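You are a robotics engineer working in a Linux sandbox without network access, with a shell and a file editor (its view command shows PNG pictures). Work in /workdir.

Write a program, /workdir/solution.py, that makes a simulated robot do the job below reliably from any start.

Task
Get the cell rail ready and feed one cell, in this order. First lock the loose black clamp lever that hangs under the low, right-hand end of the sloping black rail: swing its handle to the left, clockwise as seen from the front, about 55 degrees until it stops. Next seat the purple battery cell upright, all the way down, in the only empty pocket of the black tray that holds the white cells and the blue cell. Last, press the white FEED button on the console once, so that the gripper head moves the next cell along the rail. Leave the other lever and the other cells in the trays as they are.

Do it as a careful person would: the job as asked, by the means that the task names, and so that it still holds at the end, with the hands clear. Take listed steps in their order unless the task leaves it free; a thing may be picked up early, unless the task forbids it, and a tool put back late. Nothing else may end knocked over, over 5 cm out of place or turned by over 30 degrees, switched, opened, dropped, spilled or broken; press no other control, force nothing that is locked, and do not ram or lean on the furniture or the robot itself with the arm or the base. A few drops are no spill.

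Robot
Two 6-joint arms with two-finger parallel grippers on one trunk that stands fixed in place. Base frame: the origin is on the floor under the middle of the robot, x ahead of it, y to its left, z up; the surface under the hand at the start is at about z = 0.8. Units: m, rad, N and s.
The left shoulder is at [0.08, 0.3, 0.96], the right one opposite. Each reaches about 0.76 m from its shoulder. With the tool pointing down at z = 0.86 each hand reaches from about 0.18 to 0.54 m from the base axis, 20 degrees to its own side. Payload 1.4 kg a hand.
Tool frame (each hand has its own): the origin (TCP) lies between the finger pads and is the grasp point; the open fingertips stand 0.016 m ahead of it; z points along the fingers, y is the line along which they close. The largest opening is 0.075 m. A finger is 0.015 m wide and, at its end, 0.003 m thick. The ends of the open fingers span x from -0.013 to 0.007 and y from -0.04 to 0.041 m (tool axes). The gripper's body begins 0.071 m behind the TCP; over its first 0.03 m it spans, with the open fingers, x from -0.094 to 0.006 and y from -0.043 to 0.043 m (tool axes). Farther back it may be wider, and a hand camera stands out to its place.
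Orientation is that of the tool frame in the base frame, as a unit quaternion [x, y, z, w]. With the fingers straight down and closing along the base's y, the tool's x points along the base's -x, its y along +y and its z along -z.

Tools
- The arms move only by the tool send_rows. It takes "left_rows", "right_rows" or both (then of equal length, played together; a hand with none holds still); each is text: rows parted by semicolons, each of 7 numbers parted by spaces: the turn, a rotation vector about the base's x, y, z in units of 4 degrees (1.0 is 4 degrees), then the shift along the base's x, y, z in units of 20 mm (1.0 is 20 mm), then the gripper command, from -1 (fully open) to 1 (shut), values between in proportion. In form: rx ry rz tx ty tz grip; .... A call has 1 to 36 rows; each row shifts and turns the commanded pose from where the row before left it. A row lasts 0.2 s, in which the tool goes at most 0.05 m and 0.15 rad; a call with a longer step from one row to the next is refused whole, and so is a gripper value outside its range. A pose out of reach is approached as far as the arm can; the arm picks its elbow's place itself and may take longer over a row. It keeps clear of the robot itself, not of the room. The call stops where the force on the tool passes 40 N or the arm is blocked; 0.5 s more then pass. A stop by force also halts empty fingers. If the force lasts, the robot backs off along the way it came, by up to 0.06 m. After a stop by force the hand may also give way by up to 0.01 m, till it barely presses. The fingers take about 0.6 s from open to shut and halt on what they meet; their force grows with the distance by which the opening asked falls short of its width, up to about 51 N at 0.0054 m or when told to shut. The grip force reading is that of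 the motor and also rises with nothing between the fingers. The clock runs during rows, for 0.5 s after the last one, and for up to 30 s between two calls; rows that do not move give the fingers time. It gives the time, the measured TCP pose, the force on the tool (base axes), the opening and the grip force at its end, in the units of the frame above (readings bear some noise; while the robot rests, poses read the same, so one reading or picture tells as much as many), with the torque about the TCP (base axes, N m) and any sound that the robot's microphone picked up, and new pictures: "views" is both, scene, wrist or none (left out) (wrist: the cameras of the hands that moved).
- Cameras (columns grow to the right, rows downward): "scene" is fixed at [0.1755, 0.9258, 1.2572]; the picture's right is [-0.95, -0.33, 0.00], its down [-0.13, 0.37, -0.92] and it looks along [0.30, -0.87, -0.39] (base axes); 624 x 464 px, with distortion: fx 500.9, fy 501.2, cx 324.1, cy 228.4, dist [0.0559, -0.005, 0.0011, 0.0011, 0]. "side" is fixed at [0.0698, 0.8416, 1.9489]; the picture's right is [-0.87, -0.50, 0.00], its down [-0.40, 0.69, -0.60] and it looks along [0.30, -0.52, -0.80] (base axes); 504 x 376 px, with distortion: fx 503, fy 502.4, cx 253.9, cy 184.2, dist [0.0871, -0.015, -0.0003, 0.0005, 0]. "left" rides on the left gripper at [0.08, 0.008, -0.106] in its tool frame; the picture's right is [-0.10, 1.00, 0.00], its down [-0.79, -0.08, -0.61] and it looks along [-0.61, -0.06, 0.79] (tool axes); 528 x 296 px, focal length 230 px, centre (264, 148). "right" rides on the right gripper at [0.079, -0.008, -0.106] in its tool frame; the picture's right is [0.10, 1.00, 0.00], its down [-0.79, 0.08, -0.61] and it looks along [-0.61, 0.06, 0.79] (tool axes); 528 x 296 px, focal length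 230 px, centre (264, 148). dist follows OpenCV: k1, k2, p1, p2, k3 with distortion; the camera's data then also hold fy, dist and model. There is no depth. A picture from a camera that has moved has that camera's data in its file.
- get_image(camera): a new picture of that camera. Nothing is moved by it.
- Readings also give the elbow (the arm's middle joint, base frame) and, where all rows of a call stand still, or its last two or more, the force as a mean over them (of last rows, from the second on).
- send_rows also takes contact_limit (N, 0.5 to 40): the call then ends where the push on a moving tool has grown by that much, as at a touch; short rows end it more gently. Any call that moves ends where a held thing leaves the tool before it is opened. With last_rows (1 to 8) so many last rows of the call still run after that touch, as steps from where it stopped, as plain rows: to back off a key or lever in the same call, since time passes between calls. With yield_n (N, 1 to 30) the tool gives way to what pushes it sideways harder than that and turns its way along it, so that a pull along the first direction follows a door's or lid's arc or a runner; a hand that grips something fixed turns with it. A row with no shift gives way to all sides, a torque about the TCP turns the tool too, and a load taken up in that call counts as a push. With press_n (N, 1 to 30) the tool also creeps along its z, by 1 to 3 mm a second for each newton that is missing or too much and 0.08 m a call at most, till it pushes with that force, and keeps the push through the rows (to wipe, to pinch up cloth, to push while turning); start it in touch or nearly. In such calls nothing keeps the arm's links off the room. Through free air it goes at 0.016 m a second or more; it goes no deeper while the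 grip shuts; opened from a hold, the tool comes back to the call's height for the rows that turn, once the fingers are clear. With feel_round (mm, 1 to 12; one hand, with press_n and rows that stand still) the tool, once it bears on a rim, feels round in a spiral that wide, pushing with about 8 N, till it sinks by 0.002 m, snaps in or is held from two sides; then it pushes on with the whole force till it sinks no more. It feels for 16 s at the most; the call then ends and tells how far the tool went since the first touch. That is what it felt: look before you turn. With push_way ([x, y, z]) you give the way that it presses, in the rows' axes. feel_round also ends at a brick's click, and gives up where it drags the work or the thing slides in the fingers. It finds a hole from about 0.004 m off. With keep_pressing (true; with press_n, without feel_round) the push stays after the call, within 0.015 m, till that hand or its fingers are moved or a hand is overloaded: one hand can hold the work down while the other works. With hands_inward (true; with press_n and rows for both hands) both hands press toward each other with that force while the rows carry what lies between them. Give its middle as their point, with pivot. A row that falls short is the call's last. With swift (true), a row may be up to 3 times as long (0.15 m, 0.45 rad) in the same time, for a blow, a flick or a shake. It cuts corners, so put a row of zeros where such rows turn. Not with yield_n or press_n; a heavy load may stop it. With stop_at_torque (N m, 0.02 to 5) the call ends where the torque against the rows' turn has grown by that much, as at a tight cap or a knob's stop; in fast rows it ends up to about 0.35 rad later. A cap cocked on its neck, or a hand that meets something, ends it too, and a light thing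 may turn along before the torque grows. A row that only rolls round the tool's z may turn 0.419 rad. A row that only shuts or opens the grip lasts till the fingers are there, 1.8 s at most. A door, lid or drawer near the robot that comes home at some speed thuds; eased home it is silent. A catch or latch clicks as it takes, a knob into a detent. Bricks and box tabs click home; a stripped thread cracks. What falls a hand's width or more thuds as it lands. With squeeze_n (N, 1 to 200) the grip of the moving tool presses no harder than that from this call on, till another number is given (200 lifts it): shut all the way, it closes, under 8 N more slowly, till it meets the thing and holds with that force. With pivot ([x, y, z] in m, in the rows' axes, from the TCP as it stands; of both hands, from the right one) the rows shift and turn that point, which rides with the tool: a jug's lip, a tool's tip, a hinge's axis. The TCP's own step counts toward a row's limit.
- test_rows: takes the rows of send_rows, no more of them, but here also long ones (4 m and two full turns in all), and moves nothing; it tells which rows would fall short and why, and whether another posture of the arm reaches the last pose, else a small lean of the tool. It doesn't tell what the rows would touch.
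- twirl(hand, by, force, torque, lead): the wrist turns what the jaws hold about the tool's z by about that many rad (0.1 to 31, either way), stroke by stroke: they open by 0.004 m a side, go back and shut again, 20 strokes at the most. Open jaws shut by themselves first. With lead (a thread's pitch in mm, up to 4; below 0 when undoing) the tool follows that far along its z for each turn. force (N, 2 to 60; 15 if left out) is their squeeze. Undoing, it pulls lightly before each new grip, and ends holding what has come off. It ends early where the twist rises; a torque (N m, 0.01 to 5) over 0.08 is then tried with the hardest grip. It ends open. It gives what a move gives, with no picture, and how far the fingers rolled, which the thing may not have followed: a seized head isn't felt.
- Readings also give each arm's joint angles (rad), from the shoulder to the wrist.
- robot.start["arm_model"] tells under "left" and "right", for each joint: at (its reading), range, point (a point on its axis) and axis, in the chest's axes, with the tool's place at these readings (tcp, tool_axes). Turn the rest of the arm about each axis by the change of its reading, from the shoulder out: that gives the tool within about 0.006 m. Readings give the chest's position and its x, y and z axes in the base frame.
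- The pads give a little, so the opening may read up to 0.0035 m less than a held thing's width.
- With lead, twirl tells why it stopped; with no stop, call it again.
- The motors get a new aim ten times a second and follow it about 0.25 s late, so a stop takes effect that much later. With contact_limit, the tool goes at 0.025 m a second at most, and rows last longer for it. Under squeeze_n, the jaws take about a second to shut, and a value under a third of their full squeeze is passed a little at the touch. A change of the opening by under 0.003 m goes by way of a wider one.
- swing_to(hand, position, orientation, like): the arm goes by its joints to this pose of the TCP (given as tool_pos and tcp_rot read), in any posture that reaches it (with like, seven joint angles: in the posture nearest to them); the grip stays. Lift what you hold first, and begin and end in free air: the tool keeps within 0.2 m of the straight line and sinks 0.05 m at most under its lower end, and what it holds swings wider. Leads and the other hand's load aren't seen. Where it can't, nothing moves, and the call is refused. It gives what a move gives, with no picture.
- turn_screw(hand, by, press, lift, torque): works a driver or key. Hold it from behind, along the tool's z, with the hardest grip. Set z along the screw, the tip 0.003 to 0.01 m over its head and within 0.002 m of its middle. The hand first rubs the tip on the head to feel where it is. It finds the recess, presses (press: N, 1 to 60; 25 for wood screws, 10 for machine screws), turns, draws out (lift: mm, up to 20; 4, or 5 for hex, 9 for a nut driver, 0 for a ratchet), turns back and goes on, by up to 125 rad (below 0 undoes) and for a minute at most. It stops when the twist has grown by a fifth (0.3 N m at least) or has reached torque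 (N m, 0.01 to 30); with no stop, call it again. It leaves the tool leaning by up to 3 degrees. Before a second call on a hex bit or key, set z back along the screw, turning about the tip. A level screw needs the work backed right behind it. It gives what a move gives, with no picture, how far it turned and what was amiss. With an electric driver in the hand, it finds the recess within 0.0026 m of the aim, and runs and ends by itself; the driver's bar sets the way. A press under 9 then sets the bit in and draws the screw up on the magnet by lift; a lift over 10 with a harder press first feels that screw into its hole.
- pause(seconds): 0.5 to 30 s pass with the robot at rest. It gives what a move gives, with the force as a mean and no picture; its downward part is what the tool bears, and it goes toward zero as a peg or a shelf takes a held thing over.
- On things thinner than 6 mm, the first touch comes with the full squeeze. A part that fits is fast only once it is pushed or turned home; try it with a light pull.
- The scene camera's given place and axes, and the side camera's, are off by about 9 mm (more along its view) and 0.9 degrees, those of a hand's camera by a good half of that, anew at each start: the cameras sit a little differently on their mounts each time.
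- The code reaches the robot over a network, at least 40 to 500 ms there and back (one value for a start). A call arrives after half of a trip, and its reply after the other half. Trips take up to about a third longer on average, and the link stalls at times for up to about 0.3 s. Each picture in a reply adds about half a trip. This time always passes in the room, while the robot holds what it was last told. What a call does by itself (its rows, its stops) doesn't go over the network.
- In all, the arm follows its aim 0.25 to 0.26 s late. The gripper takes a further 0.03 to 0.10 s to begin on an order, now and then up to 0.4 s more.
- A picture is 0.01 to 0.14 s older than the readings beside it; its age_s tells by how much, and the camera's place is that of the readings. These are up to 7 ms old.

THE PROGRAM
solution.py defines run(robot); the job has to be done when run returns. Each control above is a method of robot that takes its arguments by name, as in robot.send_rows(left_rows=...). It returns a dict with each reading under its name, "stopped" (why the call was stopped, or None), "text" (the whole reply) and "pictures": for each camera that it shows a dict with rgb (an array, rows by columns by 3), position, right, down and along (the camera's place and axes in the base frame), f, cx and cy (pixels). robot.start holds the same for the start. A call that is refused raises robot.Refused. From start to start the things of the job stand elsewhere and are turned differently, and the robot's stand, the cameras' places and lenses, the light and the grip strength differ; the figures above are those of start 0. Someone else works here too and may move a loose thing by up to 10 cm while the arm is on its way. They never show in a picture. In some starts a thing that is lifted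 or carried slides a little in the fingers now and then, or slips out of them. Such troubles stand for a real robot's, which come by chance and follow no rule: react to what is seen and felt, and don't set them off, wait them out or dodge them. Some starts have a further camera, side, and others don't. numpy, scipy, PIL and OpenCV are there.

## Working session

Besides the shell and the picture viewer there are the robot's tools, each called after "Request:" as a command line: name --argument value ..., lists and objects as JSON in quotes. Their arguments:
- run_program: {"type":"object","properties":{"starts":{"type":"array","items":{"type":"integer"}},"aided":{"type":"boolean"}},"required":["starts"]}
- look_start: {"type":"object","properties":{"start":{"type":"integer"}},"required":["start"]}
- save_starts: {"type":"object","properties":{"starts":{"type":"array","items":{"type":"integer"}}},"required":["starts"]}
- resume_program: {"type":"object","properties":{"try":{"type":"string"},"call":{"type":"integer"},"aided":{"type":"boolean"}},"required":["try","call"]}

Start 0 reads:
time_s: 0.0
left_tool_pos: [0.3969, 0.2997, 0.8847]
left_tcp_rot: [0.004, 1.0, 0.003, 0.0]
left_contact_force: [-0.4, -0.2, 0.4]
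left_torque: [0.02, -0.02, -0.01]
left_width: 0.0752
left_grip_force: 0.0
left_joint angles: [0.003, 0.466, 0.0, 1.628, 1.045, 1.578, -0.005]
left_elbow: [0.1991, 0.2991, 1.1959]
right_tool_pos: [0.3975, -0.2991, 0.8844]
right_tcp_rot: [-0.003, 1.0, 0.004, 0.001]
right_contact_force: [0.5, 0.1, 0.4]
right_torque: [-0.01, 0.0, 0.0]
right_width: 0.0752
right_grip_force: 0.1
right_joint angles: [0.0, 0.468, 0.0, 1.628, 1.044, 1.564, -0.005]
right_elbow: [0.199, -0.3002, 1.1962]
chest position: [0.0002, -0.0001, 0.96]
chest axes: [[1.0, 0.0, 0.0], [0.0, 1.0, 0.0], [0.0, 0.0, 1.0]]
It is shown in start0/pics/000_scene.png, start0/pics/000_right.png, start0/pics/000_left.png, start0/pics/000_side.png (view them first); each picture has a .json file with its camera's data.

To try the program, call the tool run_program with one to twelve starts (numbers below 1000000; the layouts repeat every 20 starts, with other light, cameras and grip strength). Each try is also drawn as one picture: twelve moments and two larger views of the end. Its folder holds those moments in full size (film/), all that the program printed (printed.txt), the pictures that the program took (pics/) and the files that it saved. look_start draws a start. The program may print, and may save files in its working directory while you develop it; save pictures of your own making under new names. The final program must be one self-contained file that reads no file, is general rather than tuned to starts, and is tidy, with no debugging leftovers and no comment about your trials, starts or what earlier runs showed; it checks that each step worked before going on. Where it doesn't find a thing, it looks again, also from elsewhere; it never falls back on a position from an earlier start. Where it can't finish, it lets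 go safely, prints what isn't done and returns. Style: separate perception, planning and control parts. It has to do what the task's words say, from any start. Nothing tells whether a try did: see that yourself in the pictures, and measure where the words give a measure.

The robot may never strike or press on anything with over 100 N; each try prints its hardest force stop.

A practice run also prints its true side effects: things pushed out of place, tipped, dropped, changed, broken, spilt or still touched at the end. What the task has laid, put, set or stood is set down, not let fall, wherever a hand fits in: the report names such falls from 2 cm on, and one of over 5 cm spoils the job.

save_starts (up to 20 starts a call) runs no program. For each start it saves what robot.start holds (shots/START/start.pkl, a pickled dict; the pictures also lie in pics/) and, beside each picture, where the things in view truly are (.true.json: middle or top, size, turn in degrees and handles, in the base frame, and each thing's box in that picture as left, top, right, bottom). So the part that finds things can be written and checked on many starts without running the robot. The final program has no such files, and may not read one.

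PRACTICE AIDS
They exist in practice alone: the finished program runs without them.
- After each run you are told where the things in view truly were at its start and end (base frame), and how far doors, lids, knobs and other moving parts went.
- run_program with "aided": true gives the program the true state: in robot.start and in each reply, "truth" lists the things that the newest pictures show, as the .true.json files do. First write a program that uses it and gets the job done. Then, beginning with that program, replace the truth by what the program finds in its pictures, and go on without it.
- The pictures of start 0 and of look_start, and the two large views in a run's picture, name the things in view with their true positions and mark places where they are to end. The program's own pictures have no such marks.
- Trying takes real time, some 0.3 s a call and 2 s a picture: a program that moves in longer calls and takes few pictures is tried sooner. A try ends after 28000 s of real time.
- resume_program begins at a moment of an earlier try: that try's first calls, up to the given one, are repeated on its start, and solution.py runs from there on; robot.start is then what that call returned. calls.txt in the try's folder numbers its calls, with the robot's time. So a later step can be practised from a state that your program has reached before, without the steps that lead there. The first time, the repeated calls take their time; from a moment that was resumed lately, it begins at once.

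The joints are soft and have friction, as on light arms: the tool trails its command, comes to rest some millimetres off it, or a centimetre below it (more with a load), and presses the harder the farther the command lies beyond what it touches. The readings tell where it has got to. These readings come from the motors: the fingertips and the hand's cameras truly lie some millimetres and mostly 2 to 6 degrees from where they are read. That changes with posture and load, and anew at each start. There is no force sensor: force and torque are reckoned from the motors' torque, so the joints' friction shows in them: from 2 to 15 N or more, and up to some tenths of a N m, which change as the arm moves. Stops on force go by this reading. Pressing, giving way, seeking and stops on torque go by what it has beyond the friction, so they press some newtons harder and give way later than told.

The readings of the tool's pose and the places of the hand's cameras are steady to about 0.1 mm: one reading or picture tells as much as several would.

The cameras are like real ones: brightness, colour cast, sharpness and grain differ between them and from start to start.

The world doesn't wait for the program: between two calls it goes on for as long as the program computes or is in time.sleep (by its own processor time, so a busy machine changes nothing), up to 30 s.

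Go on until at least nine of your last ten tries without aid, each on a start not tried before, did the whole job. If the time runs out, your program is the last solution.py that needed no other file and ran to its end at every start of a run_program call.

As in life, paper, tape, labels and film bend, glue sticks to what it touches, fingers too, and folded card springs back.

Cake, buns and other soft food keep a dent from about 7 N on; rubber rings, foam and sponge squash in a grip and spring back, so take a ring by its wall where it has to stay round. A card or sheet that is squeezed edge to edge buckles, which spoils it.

```bash
cd /workdir; ls -laR . | head -50; cat start0/pics/*.json; nproc; free -g; python3 -V
```

```text
.:
total 16
drwxr-xr-x  4 agent agent 4096 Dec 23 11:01 .
drwxr-xr-x 22 root  root  4096 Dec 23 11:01 ..
drwxr-xr-x  2 agent agent 4096 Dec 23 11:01 pics
drwxr-xr-x  3 agent agent 4096 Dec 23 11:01 start0

./pics:
total 8
drwxr-xr-x 2 agent agent 4096 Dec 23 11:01 .
drwxr-xr-x 4 agent agent 4096 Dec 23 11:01 ..

./start0:
total 12
drwxr-xr-x 3 agent agent 4096 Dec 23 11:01 .
drwxr-xr-x 4 agent agent 4096 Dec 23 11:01 ..
drwxr-xr-x 2 agent agent 4096 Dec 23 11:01 pics

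./start0/pics:
total 1128
drwxr-xr-x 2 agent agent   4096 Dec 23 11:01 .
drwxr-xr-x 3 agent agent   4096 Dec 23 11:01 ..
-rw-r--r-- 1 agent agent    198 Jan  1  1970 000_left.json
-rw-r--r-- 1 agent agent 213198 Jan  1  1970 000_left.png
-rw-r--r-- 1 agent agent    199 Jan  1  1970 000_right.json
-rw-r--r-- 1 agent agent 188880 Jan  1  1970 000_right.png
-rw-r--r-- 1 agent agent    276 Jan  1  1970 000_scene.json
-rw-r--r-- 1 agent agent 416470 Jan  1  1970 000_scene.png
-rw-r--r-- 1 agent agent    272 Jan  1  1970 000_side.json
-rw-r--r-- 1 agent agent 301714 Jan  1  1970 000_side.png
{"position": [0.3174, 0.3069, 0.9909], "right": [0.1056, 0.9944, 0.007], "down": [0.7857, -0.0876, 0.6123], "along": [0.6095, -0.0592, -0.7906], "f": 229.8, "cx": 264.0, "cy": 148.0, "age_s": 0.101}{"position": [0.3183, -0.3079, 0.9902], "right": [-0.1036, 0.9945, 0.0073], "down": [0.7857, 0.0774, 0.6137], "along": [0.6098, 0.0693, -0.7895], "f": 229.8, "cx": 264.0, "cy": 148.0, "age_s": 0.082}{"position": [0.1755, 0.9258, 1.2572], "right": [-0.9453, -0.3262, 0.0], "down": [-0.1261, 0.3656, -0.9222], "along": [0.3008, -0.8718, -0.3867], "f": 500.9, "cx": 324.1, "cy": 228.4, "fy": 501.2, "dist": [0.0559, -0.005, 0.0011, 0.0011, 0], "model": "radial", "age_s": 0.079}{"position": [0.0698, 0.8416, 1.9489], "right": [-0.866, -0.5, 0.0], "down": [-0.4001, 0.693, -0.5997], "along": [0.2999, -0.5194, -0.8002], "f": 503.0, "cx": 253.9, "cy": 184.2, "fy": 502.4, "dist": [0.0871, -0.015, -0.0003, 0.0005, 0], "model": "radial", "age_s": 0.104}2
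               total        used        free      shared  buff/cache   available
Mem:               3           0           3           0           0           3
Swap:              0           0           0
Python 3.13.15
```

View /workdir/start0/pics/000_scene.png

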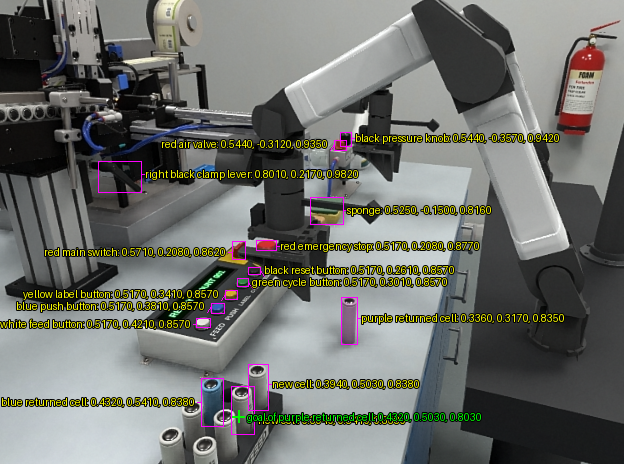

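View /workdir/start0/pics/000_right.png

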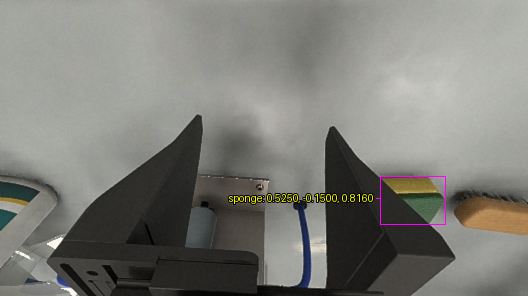

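View /workdir/start0/pics/000_left.png

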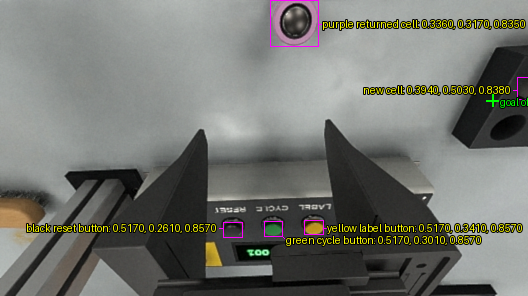

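View /workdir/start0/pics/000_side.png

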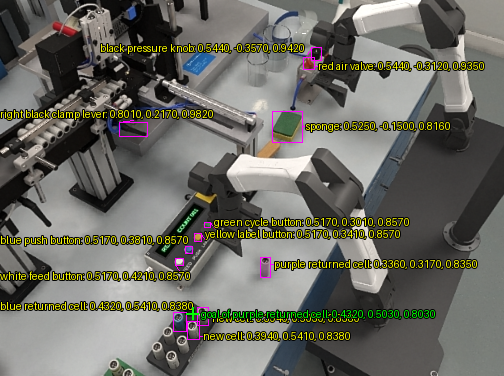

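Request:
save_starts --starts '[0,1,2,3,4,5,6,7,8,9,10,11,12,13,14,15,16,17,18,19]'

```text
shots/0: start.pkl, pics/000_scene.true.json, pics/000_right.true.json, pics/000_left.true.json, pics/000_side.true.json
shots/1: start.pkl, pics/000_scene.true.json, pics/000_right.true.json, pics/000_left.true.json, pics/000_side.true.json
shots/2: start.pkl, pics/000_scene.true.json, pics/000_right.true.json, pics/000_left.true.json, pics/000_side.true.json
shots/3: start.pkl, pics/000_scene.true.json, pics/000_right.true.json, pics/000_left.true.json, pics/000_side.true.json
shots/4: start.pkl, pics/000_scene.true.json, pics/000_right.true.json, pics/000_left.true.json, pics/000_side.true.json
shots/5: start.pkl, pics/000_scene.true.json, pics/000_right.true.json, pics/000_left.true.json, pics/000_side.true.json
shots/6: start.pkl, pics/000_scene.true.json, pics/000_right.true.json, pics/000_left.true.json, pics/000_side.true.json
shots/7: start.pkl, pics/000_scene.true.json, pics/000_right.true.json, pics/000_left.true.json, pics/000_side.true.json
shots/8: start.pkl, pics/000_scene.true.json, pics/000_right.true.json, pics/000_left.true.json, pics/000_side.true.json
shots/9: start.pkl, pics/000_scene.true.json, pics/000_right.true.json, pics/000_left.true.json, pics/000_side.true.json
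shots/10: start.pkl, pics/000_scene.true.json, pics/000_right.true.json, pics/000_left.true.json, pics/000_side.true.json
shots/11: start.pkl, pics/000_scene.true.json, pics/000_right.true.json, pics/000_left.true.json, pics/000_side.true.json
shots/12: start.pkl, pics/000_scene.true.json, pics/000_right.true.json, pics/000_left.true.json, pics/000_side.true.json
shots/13: start.pkl, pics/000_scene.true.json, pics/000_right.true.json, pics/000_left.true.json, pics/000_side.true.json
shots/14: start.pkl, pics/000_scene.true.json, pics/000_right.true.json, pics/000_left.true.json, pics/000_side.true.json
shots/15: start.pkl, pics/000_scene.true.json, pics/000_right.true.json, pics/000_left.true.json, pics/000_side.true.json
shots/16: start.pkl, pics/000_scene.true.json, pics/000_right.true.json, pics/000_left.true.json, pics/000_side.true.json
shots/17: start.pkl, pics/000_scene.true.json, pics/000_right.true.json, pics/000_left.true.json, pics/000_side.true.json
shots/18: start.pkl, pics/000_scene.true.json, pics/000_right.true.json, pics/000_left.true.json, pics/000_side.true.json
shots/19: start.pkl, pics/000_scene.true.json, pics/000_right.true.json, pics/000_left.true.json, pics/000_side.true.json
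```

```bash
cd /workdir; ls shots/0 shots/0/pics; for f in shots/0/pics/*.true.json; do echo $f; cat $f; echo; done; python3 -c "
import pickle,numpy as np
d=pickle.load(open('shots/0/start.pkl','rb'))
for k,v in d.items():
    if k=='pictures':
        for c,p in v.items(): print(c,{a:(b.shape if hasattr(b,'shape') and a=='rgb' else b) for a,b in p.items()})
    else: print(k,repr(v))
"; pip list 2>/dev/null
```

```text
shots/0:
pics
start.pkl

shots/0/pics:
000_left.json
000_left.png
000_left.true.json
000_right.json
000_right.png
000_right.true.json
000_scene.json
000_scene.png
000_scene.true.json
000_side.json
000_side.png
000_side.true.json
shots/0/pics/000_left.true.json
{"time_s": 0.0, "things": [{"name": "right black clamp lever", "centre": [0.801, 0.217, 0.982], "handles": [[0.79, 0.2, 0.961]], "moves": "turns", "axis": [-1.0, 0.0, 0.0], "pivot": [0.796, 0.229, 0.997], "now": 55.0, "shut_open": [0.0, 55.0]}, {"name": "purple returned cell", "centre": [0.336, 0.317, 0.835], "size": [0.021, 0.021, 0.07], "yaw": -24.0, "tilt": 0, "foot_top_z": [0.8, 0.87], "box": [270, 0, 318, 46]}, {"name": "black infeed tray pocket eight", "top": [0.432, 0.503, 0.803], "size": [0.024, 0.024], "yaw": -90.0}, {"name": "white feed button", "centre": [0.517, 0.421, 0.857], "handles": [[0.517, 0.421, 0.861]], "moves": "slides", "axis": [0.0, 0.0, -1.0], "now": -0.0, "shut_open": [0.0, 0.003]}, {"name": "green cycle button", "centre": [0.517, 0.301, 0.857], "handles": [[0.517, 0.301, 0.861]], "moves": "slides", "axis": [0.0, 0.0, -1.0], "now": -0.0, "shut_open": [0.0, 0.003], "box": [264, 221, 282, 236]}, {"name": "black reset button", "centre": [0.517, 0.261, 0.857], "handles": [[0.517, 0.261, 0.861]], "moves": "slides", "axis": [0.0, 0.0, -1.0], "now": -0.0, "shut_open": [0.0, 0.003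], "box": [223, 222, 242, 237]}, {"name": "yellow label button", "centre": [0.517, 0.341, 0.857], "handles": [[0.517, 0.341, 0.861]], "moves": "slides", "axis": [0.0, 0.0, -1.0], "now": -0.0, "shut_open": [0.0, 0.003], "box": [304, 220, 323, 234]}, {"name": "blue push button", "centre": [0.517, 0.381, 0.857], "handles": [[0.517, 0.381, 0.861]], "moves": "slides", "axis": [0.0, 0.0, -1.0], "now": -0.0, "shut_open": [0.0, 0.003]}, {"name": "red emergency stop", "centre": [0.517, 0.208, 0.877], "handles": [[0.517, 0.208, 0.879]], "moves": "slides", "axis": [0.0, 0.0, -1.0], "now": 0.0, "shut_open": [0.0, 0.006]}, {"name": "red air valve", "centre": [0.544, -0.312, 0.935], "handles": [[0.544, -0.312, 0.941]], "moves": "turns", "axis": [0.0, 0.0, -1.0], "pivot": [0.544, -0.312, 0.926], "now": 90.0, "shut_open": [0.0, 90.0]}, {"name": "black pressure knob", "centre": [0.544, -0.357, 0.942], "handles": [[0.544, -0.357, 0.946]], "moves": "turns", "axis": [0.0, 0.0, -1.0], "pivot": [0.544, -0.357, 0.926], "now": 250.0, "shut_open": [0.0, 300.0]}, {"name": "red main switch", "centre": [0.571, 0.208, 0.862], "handles": [[0.571, 0.208, 0.868]], "moves": "turns", "axis": [0.0, 0.0, -1.0], "pivot": [0.571, 0.208, 0.853], "now": 90.0, "shut_open": [0.0, 90.0]}, {"name": "sponge", "centre": [0.525, -0.15, 0.816], "corners": [[0.561, -0.19, 0.803], [0.548, -0.101, 0.803], [0.489, -0.11, 0.817], [0.502, -0.199, 0.829]], "top_z": 0.832}, {"name": "new cell", "centre": [0.394, 0.503, 0.838], "size": [0.021, 0.021, 0.07], "yaw": -61.0, "tilt": 0, "foot_top_z": [0.803, 0.873], "box": [517, 77, 528, 99]}, {"name": "new cell", "centre": [0.394, 0.541, 0.838], "size": [0.021, 0.021, 0.07], "yaw": -99.0, "tilt": 0, "foot_top_z": [0.803, 0.873]}, {"name": "blue returned cell", "centre": [0.432, 0.541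, 0.838], "size": [0.021, 0.021, 0.07], "yaw": -70.0, "tilt": 0, "foot_top_z": [0.803, 0.873]}]}
shots/0/pics/000_right.true.json
{"time_s": 0.0, "things": [{"name": "right black clamp lever", "centre": [0.801, 0.217, 0.982], "handles": [[0.79, 0.2, 0.961]], "moves": "turns", "axis": [-1.0, 0.0, 0.0], "pivot": [0.796, 0.229, 0.997], "now": 55.0, "shut_open": [0.0, 55.0]}, {"name": "purple returned cell", "centre": [0.336, 0.317, 0.835], "size": [0.021, 0.021, 0.07], "yaw": -24.0, "tilt": 0, "foot_top_z": [0.8, 0.87]}, {"name": "black infeed tray pocket eight", "top": [0.432, 0.503, 0.803], "size": [0.024, 0.024], "yaw": -90.0}, {"name": "white feed button", "centre": [0.517, 0.421, 0.857], "handles": [[0.517, 0.421, 0.861]], "moves": "slides", "axis": [0.0, 0.0, -1.0], "now": -0.0, "shut_open": [0.0, 0.003]}, {"name": "green cycle button", "centre": [0.517, 0.301, 0.857], "handles": [[0.517, 0.301, 0.861]], "moves": "slides", "axis": [0.0, 0.0, -1.0], "now": -0.0, "shut_open": [0.0, 0.003]}, {"name": "black reset button", "centre": [0.517, 0.261, 0.857], "handles": [[0.517, 0.261, 0.861]], "moves": "slides", "axis": [0.0, 0.0, -1.0], "now": -0.0, "shut_open": [0.0, 0.003]}, {"name": "yellow label button", "centre": [0.517, 0.341, 0.857], "handles": [[0.517, 0.341, 0.861]], "moves": "slides", "axis": [0.0, 0.0, -1.0], "now": -0.0, "shut_open": [0.0, 0.003]}, {"name": "blue push button", "centre": [0.517, 0.381, 0.857], "handles": [[0.517, 0.381, 0.861]], "moves": "slides", "axis": [0.0, 0.0, -1.0], "now": -0.0, "shut_open": [0.0, 0.003]}, {"name": "red emergency stop", "centre": [0.517, 0.208, 0.877], "handles": [[0.517, 0.208, 0.879]], "moves": "slides", "axis": [0.0, 0.0, -1.0], "now": 0.0, "shut_open": [0.0, 0.006]}, {"name": "red air valve", "centre": [0.544, -0.312,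 0.935], "handles": [[0.544, -0.312, 0.941]], "moves": "turns", "axis": [0.0, 0.0, -1.0], "pivot": [0.544, -0.312, 0.926], "now": 90.0, "shut_open": [0.0, 90.0]}, {"name": "black pressure knob", "centre": [0.544, -0.357, 0.942], "handles": [[0.544, -0.357, 0.946]], "moves": "turns", "axis": [0.0, 0.0, -1.0], "pivot": [0.544, -0.357, 0.926], "now": 250.0, "shut_open": [0.0, 300.0]}, {"name": "red main switch", "centre": [0.571, 0.208, 0.862], "handles": [[0.571, 0.208, 0.868]], "moves": "turns", "axis": [0.0, 0.0, -1.0], "pivot": [0.571, 0.208, 0.853], "now": 90.0, "shut_open": [0.0, 90.0]}, {"name": "sponge", "centre": [0.525, -0.15, 0.816], "corners": [[0.561, -0.19, 0.803], [0.548, -0.101, 0.803], [0.489, -0.11, 0.817], [0.502, -0.199, 0.829]], "top_z": 0.832, "box": [380, 176, 445, 224]}, {"name": "new cell", "centre": [0.394, 0.503, 0.838], "size": [0.021, 0.021, 0.07], "yaw": -61.0, "tilt": 0, "foot_top_z": [0.803, 0.873]}, {"name": "new cell", "centre": [0.394, 0.541, 0.838], "size": [0.021, 0.021, 0.07], "yaw": -99.0, "tilt": 0, "foot_top_z": [0.803, 0.873]}, {"name": "blue returned cell", "centre": [0.432, 0.541, 0.838], "size": [0.021, 0.021, 0.07], "yaw": -70.0, "tilt": 0, "foot_top_z": [0.803, 0.873]}]}
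shots/0/pics/000_scene.true.json
{"time_s": 0.0, "things": [{"name": "right black clamp lever", "centre": [0.801, 0.217, 0.982], "handles": [[0.79, 0.2, 0.961]], "moves": "turns", "axis": [-1.0, 0.0, 0.0], "pivot": [0.796, 0.229, 0.997], "now": 55.0, "shut_open": [0.0, 55.0], "box": [98, 161, 141, 192]}, {"name": "purple returned cell", "centre": [0.336, 0.317, 0.835], "size": [0.021, 0.021, 0.07], "yaw": -24.0, "tilt": 0, "foot_top_z": [0.8, 0.87], "box": [341, 297, 357, 344]}, {"name": "black infeed tray pocket eight", "top": [0.432, 0.503, 0.803], "size": [0.024, 0.024], "yaw": -90.0}, {"name": "white feed button", "centre": [0.517, 0.421, 0.857], "handles": [[0.517, 0.421, 0.861]], "moves": "slides", "axis": [0.0, 0.0, -1.0], "now": -0.0, "shut_open": [0.0, 0.003], "box": [196, 318, 210, 327]}, {"name": "green cycle button", "centre": [0.517, 0.301, 0.857], "handles": [[0.517, 0.301, 0.861]], "moves": "slides", "axis": [0.0, 0.0, -1.0], "now": -0.0, "shut_open": [0.0, 0.003], "box": [237, 278, 248, 286]}, {"name": "black reset button", "centre": [0.517, 0.261, 0.857], "handles": [[0.517, 0.261, 0.861]], "moves": "slides", "axis": [0.0, 0.0, -1.0], "now": -0.0, "shut_open": [0.0, 0.003], "box": [248, 267, 260, 274]}, {"name": "yellow label button", "centre": [0.517, 0.341, 0.857], "handles": [[0.517, 0.341, 0.861]], "moves": "slides", "axis": [0.0, 0.0, -1.0], "now": -0.0, "shut_open": [0.0, 0.003], "box": [225, 290, 237, 299]}, {"name": "blue push button", "centre": [0.517, 0.381, 0.857], "handles": [[0.517, 0.381, 0.861]], "moves": "slides", "axis": [0.0, 0.0, -1.0], "now": -0.0, "shut_open": [0.0, 0.003], "box": [211, 303, 224, 313]}, {"name": "red emergency stop", "centre": [0.517, 0.208, 0.877], "handles": [[0.517, 0.208, 0.879]], "moves": "slides", "axis": [0.0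, 0.0, -1.0], "now": 0.0, "shut_open": [0.0, 0.006], "box": [256, 240, 276, 250]}, {"name": "red air valve", "centre": [0.544, -0.312, 0.935], "handles": [[0.544, -0.312, 0.941]], "moves": "turns", "axis": [0.0, 0.0, -1.0], "pivot": [0.544, -0.312, 0.926], "now": 90.0, "shut_open": [0.0, 90.0], "box": [334, 140, 346, 150]}, {"name": "black pressure knob", "centre": [0.544, -0.357, 0.942], "handles": [[0.544, -0.357, 0.946]], "moves": "turns", "axis": [0.0, 0.0, -1.0], "pivot": [0.544, -0.357, 0.926], "now": 250.0, "shut_open": [0.0, 300.0], "box": [340, 132, 351, 146]}, {"name": "red main switch", "centre": [0.571, 0.208, 0.862], "handles": [[0.571, 0.208, 0.868]], "moves": "turns", "axis": [0.0, 0.0, -1.0], "pivot": [0.571, 0.208, 0.853], "now": 90.0, "shut_open": [0.0, 90.0], "box": [232, 241, 245, 259]}, {"name": "sponge", "centre": [0.525, -0.15, 0.816], "corners": [[0.561, -0.19, 0.803], [0.548, -0.101, 0.803], [0.489, -0.11, 0.817], [0.502, -0.199, 0.829]], "top_z": 0.832, "box": [310, 197, 343, 224]}, {"name": "new cell", "centre": [0.394, 0.503, 0.838], "size": [0.021, 0.021, 0.07], "yaw": -61.0, "tilt": 0, "foot_top_z": [0.803, 0.873], "box": [248, 364, 268, 410]}, {"name": "new cell", "centre": [0.394, 0.541, 0.838], "size": [0.021, 0.021, 0.07], "yaw": -99.0, "tilt": 0, "foot_top_z": [0.803, 0.873], "box": [231, 386, 254, 434]}, {"name": "blue returned cell", "centre": [0.432, 0.541, 0.838], "size": [0.021, 0.021, 0.07], "yaw": -70.0, "tilt": 0, "foot_top_z": [0.803, 0.873], "box": [201, 378, 223, 426]}]}
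shots/0/pics/000_side.true.json
{"time_s": 0.0, "things": [{"name": "right black clamp lever", "centre": [0.801, 0.217, 0.982], "handles": [[0.79, 0.2, 0.961]], "moves": "turns", "axis": [-1.0, 0.0, 0.0], "pivot": [0.796, 0.229, 0.997], "now": 55.0, "shut_open": [0.0, 55.0], "box": [119, 122, 147, 136]}, {"name": "purple returned cell", "centre": [0.336, 0.317, 0.835], "size": [0.021, 0.021, 0.07], "yaw": -24.0, "tilt": 0, "foot_top_z": [0.8, 0.87], "box": [260, 257, 270, 277]}, {"name": "black infeed tray pocket eight", "top": [0.432, 0.503, 0.803], "size": [0.024, 0.024], "yaw": -90.0}, {"name": "white feed button", "centre": [0.517, 0.421, 0.857], "handles": [[0.517, 0.421, 0.861]], "moves": "slides", "axis": [0.0, 0.0, -1.0], "now": -0.0, "shut_open": [0.0, 0.003], "box": [175, 258, 183, 265]}, {"name": "green cycle button", "centre": [0.517, 0.301, 0.857], "handles": [[0.517, 0.301, 0.861]], "moves": "slides", "axis": [0.0, 0.0, -1.0], "now": -0.0, "shut_open": [0.0, 0.003], "box": [204, 222, 210, 227]}, {"name": "black reset button", "centre": [0.517, 0.261, 0.857], "handles": [[0.517, 0.261, 0.861]], "moves": "slides", "axis": [0.0, 0.0, -1.0], "now": -0.0, "shut_open": [0.0, 0.003]}, {"name": "yellow label button", "centre": [0.517, 0.341, 0.857], "handles": [[0.517, 0.341, 0.861]], "moves": "slides", "axis": [0.0, 0.0, -1.0], "now": -0.0, "shut_open": [0.0, 0.003], "box": [194, 233, 201, 241]}, {"name": "blue push button", "centre": [0.517, 0.381, 0.857], "handles": [[0.517, 0.381, 0.861]], "moves": "slides", "axis": [0.0, 0.0, -1.0], "now": -0.0, "shut_open": [0.0, 0.003], "box": [185, 246, 192, 253]}, {"name": "red emergency stop", "centre": [0.517, 0.208, 0.877], "handles": [[0.517, 0.208, 0.879]], "moves": "slides", "axis": [0.0, 0.0, -1.0], "now": 0.0, "shut_open":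 [0.0, 0.006]}, {"name": "red air valve", "centre": [0.544, -0.312, 0.935], "handles": [[0.544, -0.312, 0.941]], "moves": "turns", "axis": [0.0, 0.0, -1.0], "pivot": [0.544, -0.312, 0.926], "now": 90.0, "shut_open": [0.0, 90.0], "box": [303, 57, 314, 69]}, {"name": "black pressure knob", "centre": [0.544, -0.357, 0.942], "handles": [[0.544, -0.357, 0.946]], "moves": "turns", "axis": [0.0, 0.0, -1.0], "pivot": [0.544, -0.357, 0.926], "now": 250.0, "shut_open": [0.0, 300.0], "box": [311, 47, 321, 60]}, {"name": "red main switch", "centre": [0.571, 0.208, 0.862], "handles": [[0.571, 0.208, 0.868]], "moves": "turns", "axis": [0.0, 0.0, -1.0], "pivot": [0.571, 0.208, 0.853], "now": 90.0, "shut_open": [0.0, 90.0]}, {"name": "sponge", "centre": [0.525, -0.15, 0.816], "corners": [[0.561, -0.19, 0.803], [0.548, -0.101, 0.803], [0.489, -0.11, 0.817], [0.502, -0.199, 0.829]], "top_z": 0.832, "box": [272, 111, 302, 142]}, {"name": "new cell", "centre": [0.394, 0.503, 0.838], "size": [0.021, 0.021, 0.07], "yaw": -61.0, "tilt": 0, "foot_top_z": [0.803, 0.873], "box": [197, 307, 208, 325]}, {"name": "new cell", "centre": [0.394, 0.541, 0.838], "size": [0.021, 0.021, 0.07], "yaw": -99.0, "tilt": 0, "foot_top_z": [0.803, 0.873], "box": [187, 321, 199, 339]}, {"name": "blue returned cell", "centre": [0.432, 0.541, 0.838], "size": [0.021, 0.021, 0.07], "yaw": -70.0, "tilt": 0, "foot_top_z": [0.803, 0.873], "box": [173, 312, 186, 331]}]}
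stopped None
text 'time_s: 0.0\nleft_tool_pos: [0.3969, 0.2997, 0.8847]\nleft_tcp_rot: [0.004, 1.0, 0.003, 0.0]\nleft_contact_force: [-0.4, -0.2, 0.4]\nleft_torque: [0.02, -0.02, -0.01]\nleft_width: 0.0752\nleft_grip_force: 0.0\nleft_joint angles: [0.003, 0.466, 0.0, 1.628, 1.045, 1.578, -0.005]\nleft_elbow: [0.1991, 0.2991, 1.1959]\nright_tool_pos: [0.3975, -0.2991, 0.8844]\nright_tcp_rot: [-0.003, 1.0, 0.004, 0.001]\nright_contact_force: [0.5, 0.1, 0.4]\nright_torque: [-0.01, 0.0, 0.0]\nright_width: 0.0752\nright_grip_force: 0.1\nright_joint angles: [0.0, 0.468, 0.0, 1.628, 1.044, 1.564, -0.005]\nright_elbow: [0.199, -0.3002, 1.1962]\nchest position: [0.0002, -0.0001, 0.96]\nchest axes: [[1.0, 0.0, 0.0], [0.0, 1.0, 0.0], [0.0, 0.0, 1.0]]'
time_s 0.0
left_tool_pos [0.3969, 0.2997, 0.8847]
left_tcp_rot [0.004, 1.0, 0.003, 0.0]
left_contact_force [-0.4, -0.2, 0.4]
left_torque [0.02, -0.02, -0.01]
left_width 0.0752
left_grip_force 0.0
left_joint angles [0.003, 0.466, 0.0, 1.628, 1.045, 1.578, -0.005]
left_elbow [0.1991, 0.2991, 1.1959]
right_tool_pos [0.3975, -0.2991, 0.8844]
right_tcp_rot [-0.003, 1.0, 0.004, 0.001]
right_contact_force [0.5, 0.1, 0.4]
right_torque [-0.01, 0.0, 0.0]
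right_width 0.0752
right_grip_force 0.1
right_joint angles [0.0, 0.468, 0.0, 1.628, 1.044, 1.564, -0.005]
right_elbow [0.199, -0.3002, 1.1962]
chest position [0.0002, -0.0001, 0.96]
chest axes [[1.0, 0.0, 0.0], [0.0, 1.0, 0.0], [0.0, 0.0, 1.0]]
scene {'position': array([0.1755, 0.9258, 1.2572]), 'right': array([-0.9453, -0.3262,  0.    ]), 'down': array([-0.1261,  0.3656, -0.9222]), 'along': array([ 0.3008, -0.8718, -0.3867]), 'f': 500.9, 'cx': 324.1, 'cy': 228.4, 'fy': 501.2, 'dist': array([ 0.0559, -0.005 ,  0.0011,  0.0011,  0.    ]), 'model': 'radial', 'age_s': 0.079, 'rgb': (464, 624, 3)}
right {'position': array([ 0.3183, -0.3079,  0.9902]), 'right': array([-0.1036,  0.9945,  0.0073]), 'down': array([0.7857, 0.0774, 0.6137]), 'along': array([ 0.6098,  0.0693, -0.7895]), 'f': 229.8, 'cx': 264.0, 'cy': 148.0, 'age_s': 0.082, 'rgb': (296, 528, 3)}
left {'position': array([0.3174, 0.3069, 0.9909]), 'right': array([0.1056, 0.9944, 0.007 ]), 'down': array([ 0.7857, -0.0876,  0.6123]), 'along': array([ 0.6095, -0.0592, -0.7906]), 'f': 229.8, 'cx': 264.0, 'cy': 148.0, 'age_s': 0.101, 'rgb': (296, 528, 3)}
side {'position': array([0.0698, 0.8416, 1.9489]), 'right': array([-0.866, -0.5  ,  0.   ]), 'down': array([-0.4001,  0.693 , -0.5997]), 'along': array([ 0.2999, -0.5194, -0.8002]), 'f': 503.0, 'cx': 253.9, 'cy': 184.2, 'fy': 502.4, 'dist': array([ 0.0871, -0.015 , -0.0003,  0.0005,  0.    ]), 'model': 'radial', 'age_s': 0.104, 'rgb': (376, 504, 3)}
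arm_model {'left': {'at': [0.00419, 0.46635, 0.0, 1.62909, 1.04528, 1.57725, -0.00454], 'range': [[-2.58309, 3.01942], [-1.53589, 2.05949], [0.0, 0.0], [0.03491, 3.05433], [-1.53589, 1.53589], [0.03491, 3.10669], [-2.05949, 2.05949]], 'point': [[0.06, 0.3, -0.0409], [0.08, 0.2999, 0.0], [0.08, 0.2999, 0.0], [0.1987, 0.2994, 0.2358], [0.4408, 0.2984, 0.165], [0.4804, 0.2982, 0.091], [0.4409, 0.2986, 0.0557]], 'axis': [[0.0, 0.0, -1.0], [0.0042, 1.0, 0.0], [0.0, 0.0, 0.0], [0.0042, 1.0, 0.0], [0.0042, 1.0, 0.0], [1.0, -0.0042, 0.0008], [-0.0008, -0.0065, 1.0]], 'slides': [False, False, False, False, False, False, False], 'tcp': [0.397, 0.2999, -0.0753], 'tool_axes': [[-1.0, 0.0087, -0.0008], [0.0087, 0.9999, 0.0065], [0.0008, 0.0065, -1.0]]}, 'right': {'at': [0.00017, 0.46845, 0.0, 1.62804, 1.04406, 1.56382, -0.00541], 'range': [[-2.58309, 3.01942], [-1.53589, 2.05949], [0.0, 0.0], [0.03491, 3.05433], [-1.53589, 1.53589], [0.03491, 3.10669], [-2.05949, 2.05949]], 'point': [[0.06, -0.3, -0.0409], [0.08, -0.3, 0.0], [0.08, -0.3, 0.0], [0.1992, -0.3, 0.2356], [0.4412, -0.2999, 0.1645], [0.4808, -0.2999, 0.0906], [0.4413, -0.2997, 0.0552]], 'axis': [[0.0, 0.0, 1.0], [-0.0001, 1.0, 0.0], [0.0, 0.0, 0.0], [-0.0001, 1.0, 0.0], [-0.0001, 1.0, 0.0], [-1.0, -0.0001, -0.001], [0.001, 0.007, -1.0]], 'slides': [False, False, False, False, False, False, False], 'tcp': [0.3975, -0.299, -0.0758], 'tool_axes': [[-1.0, -0.0056, -0.0011], [-0.0056, 1.0, 0.007], [0.001, 0.007, -1.0]]}}
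```

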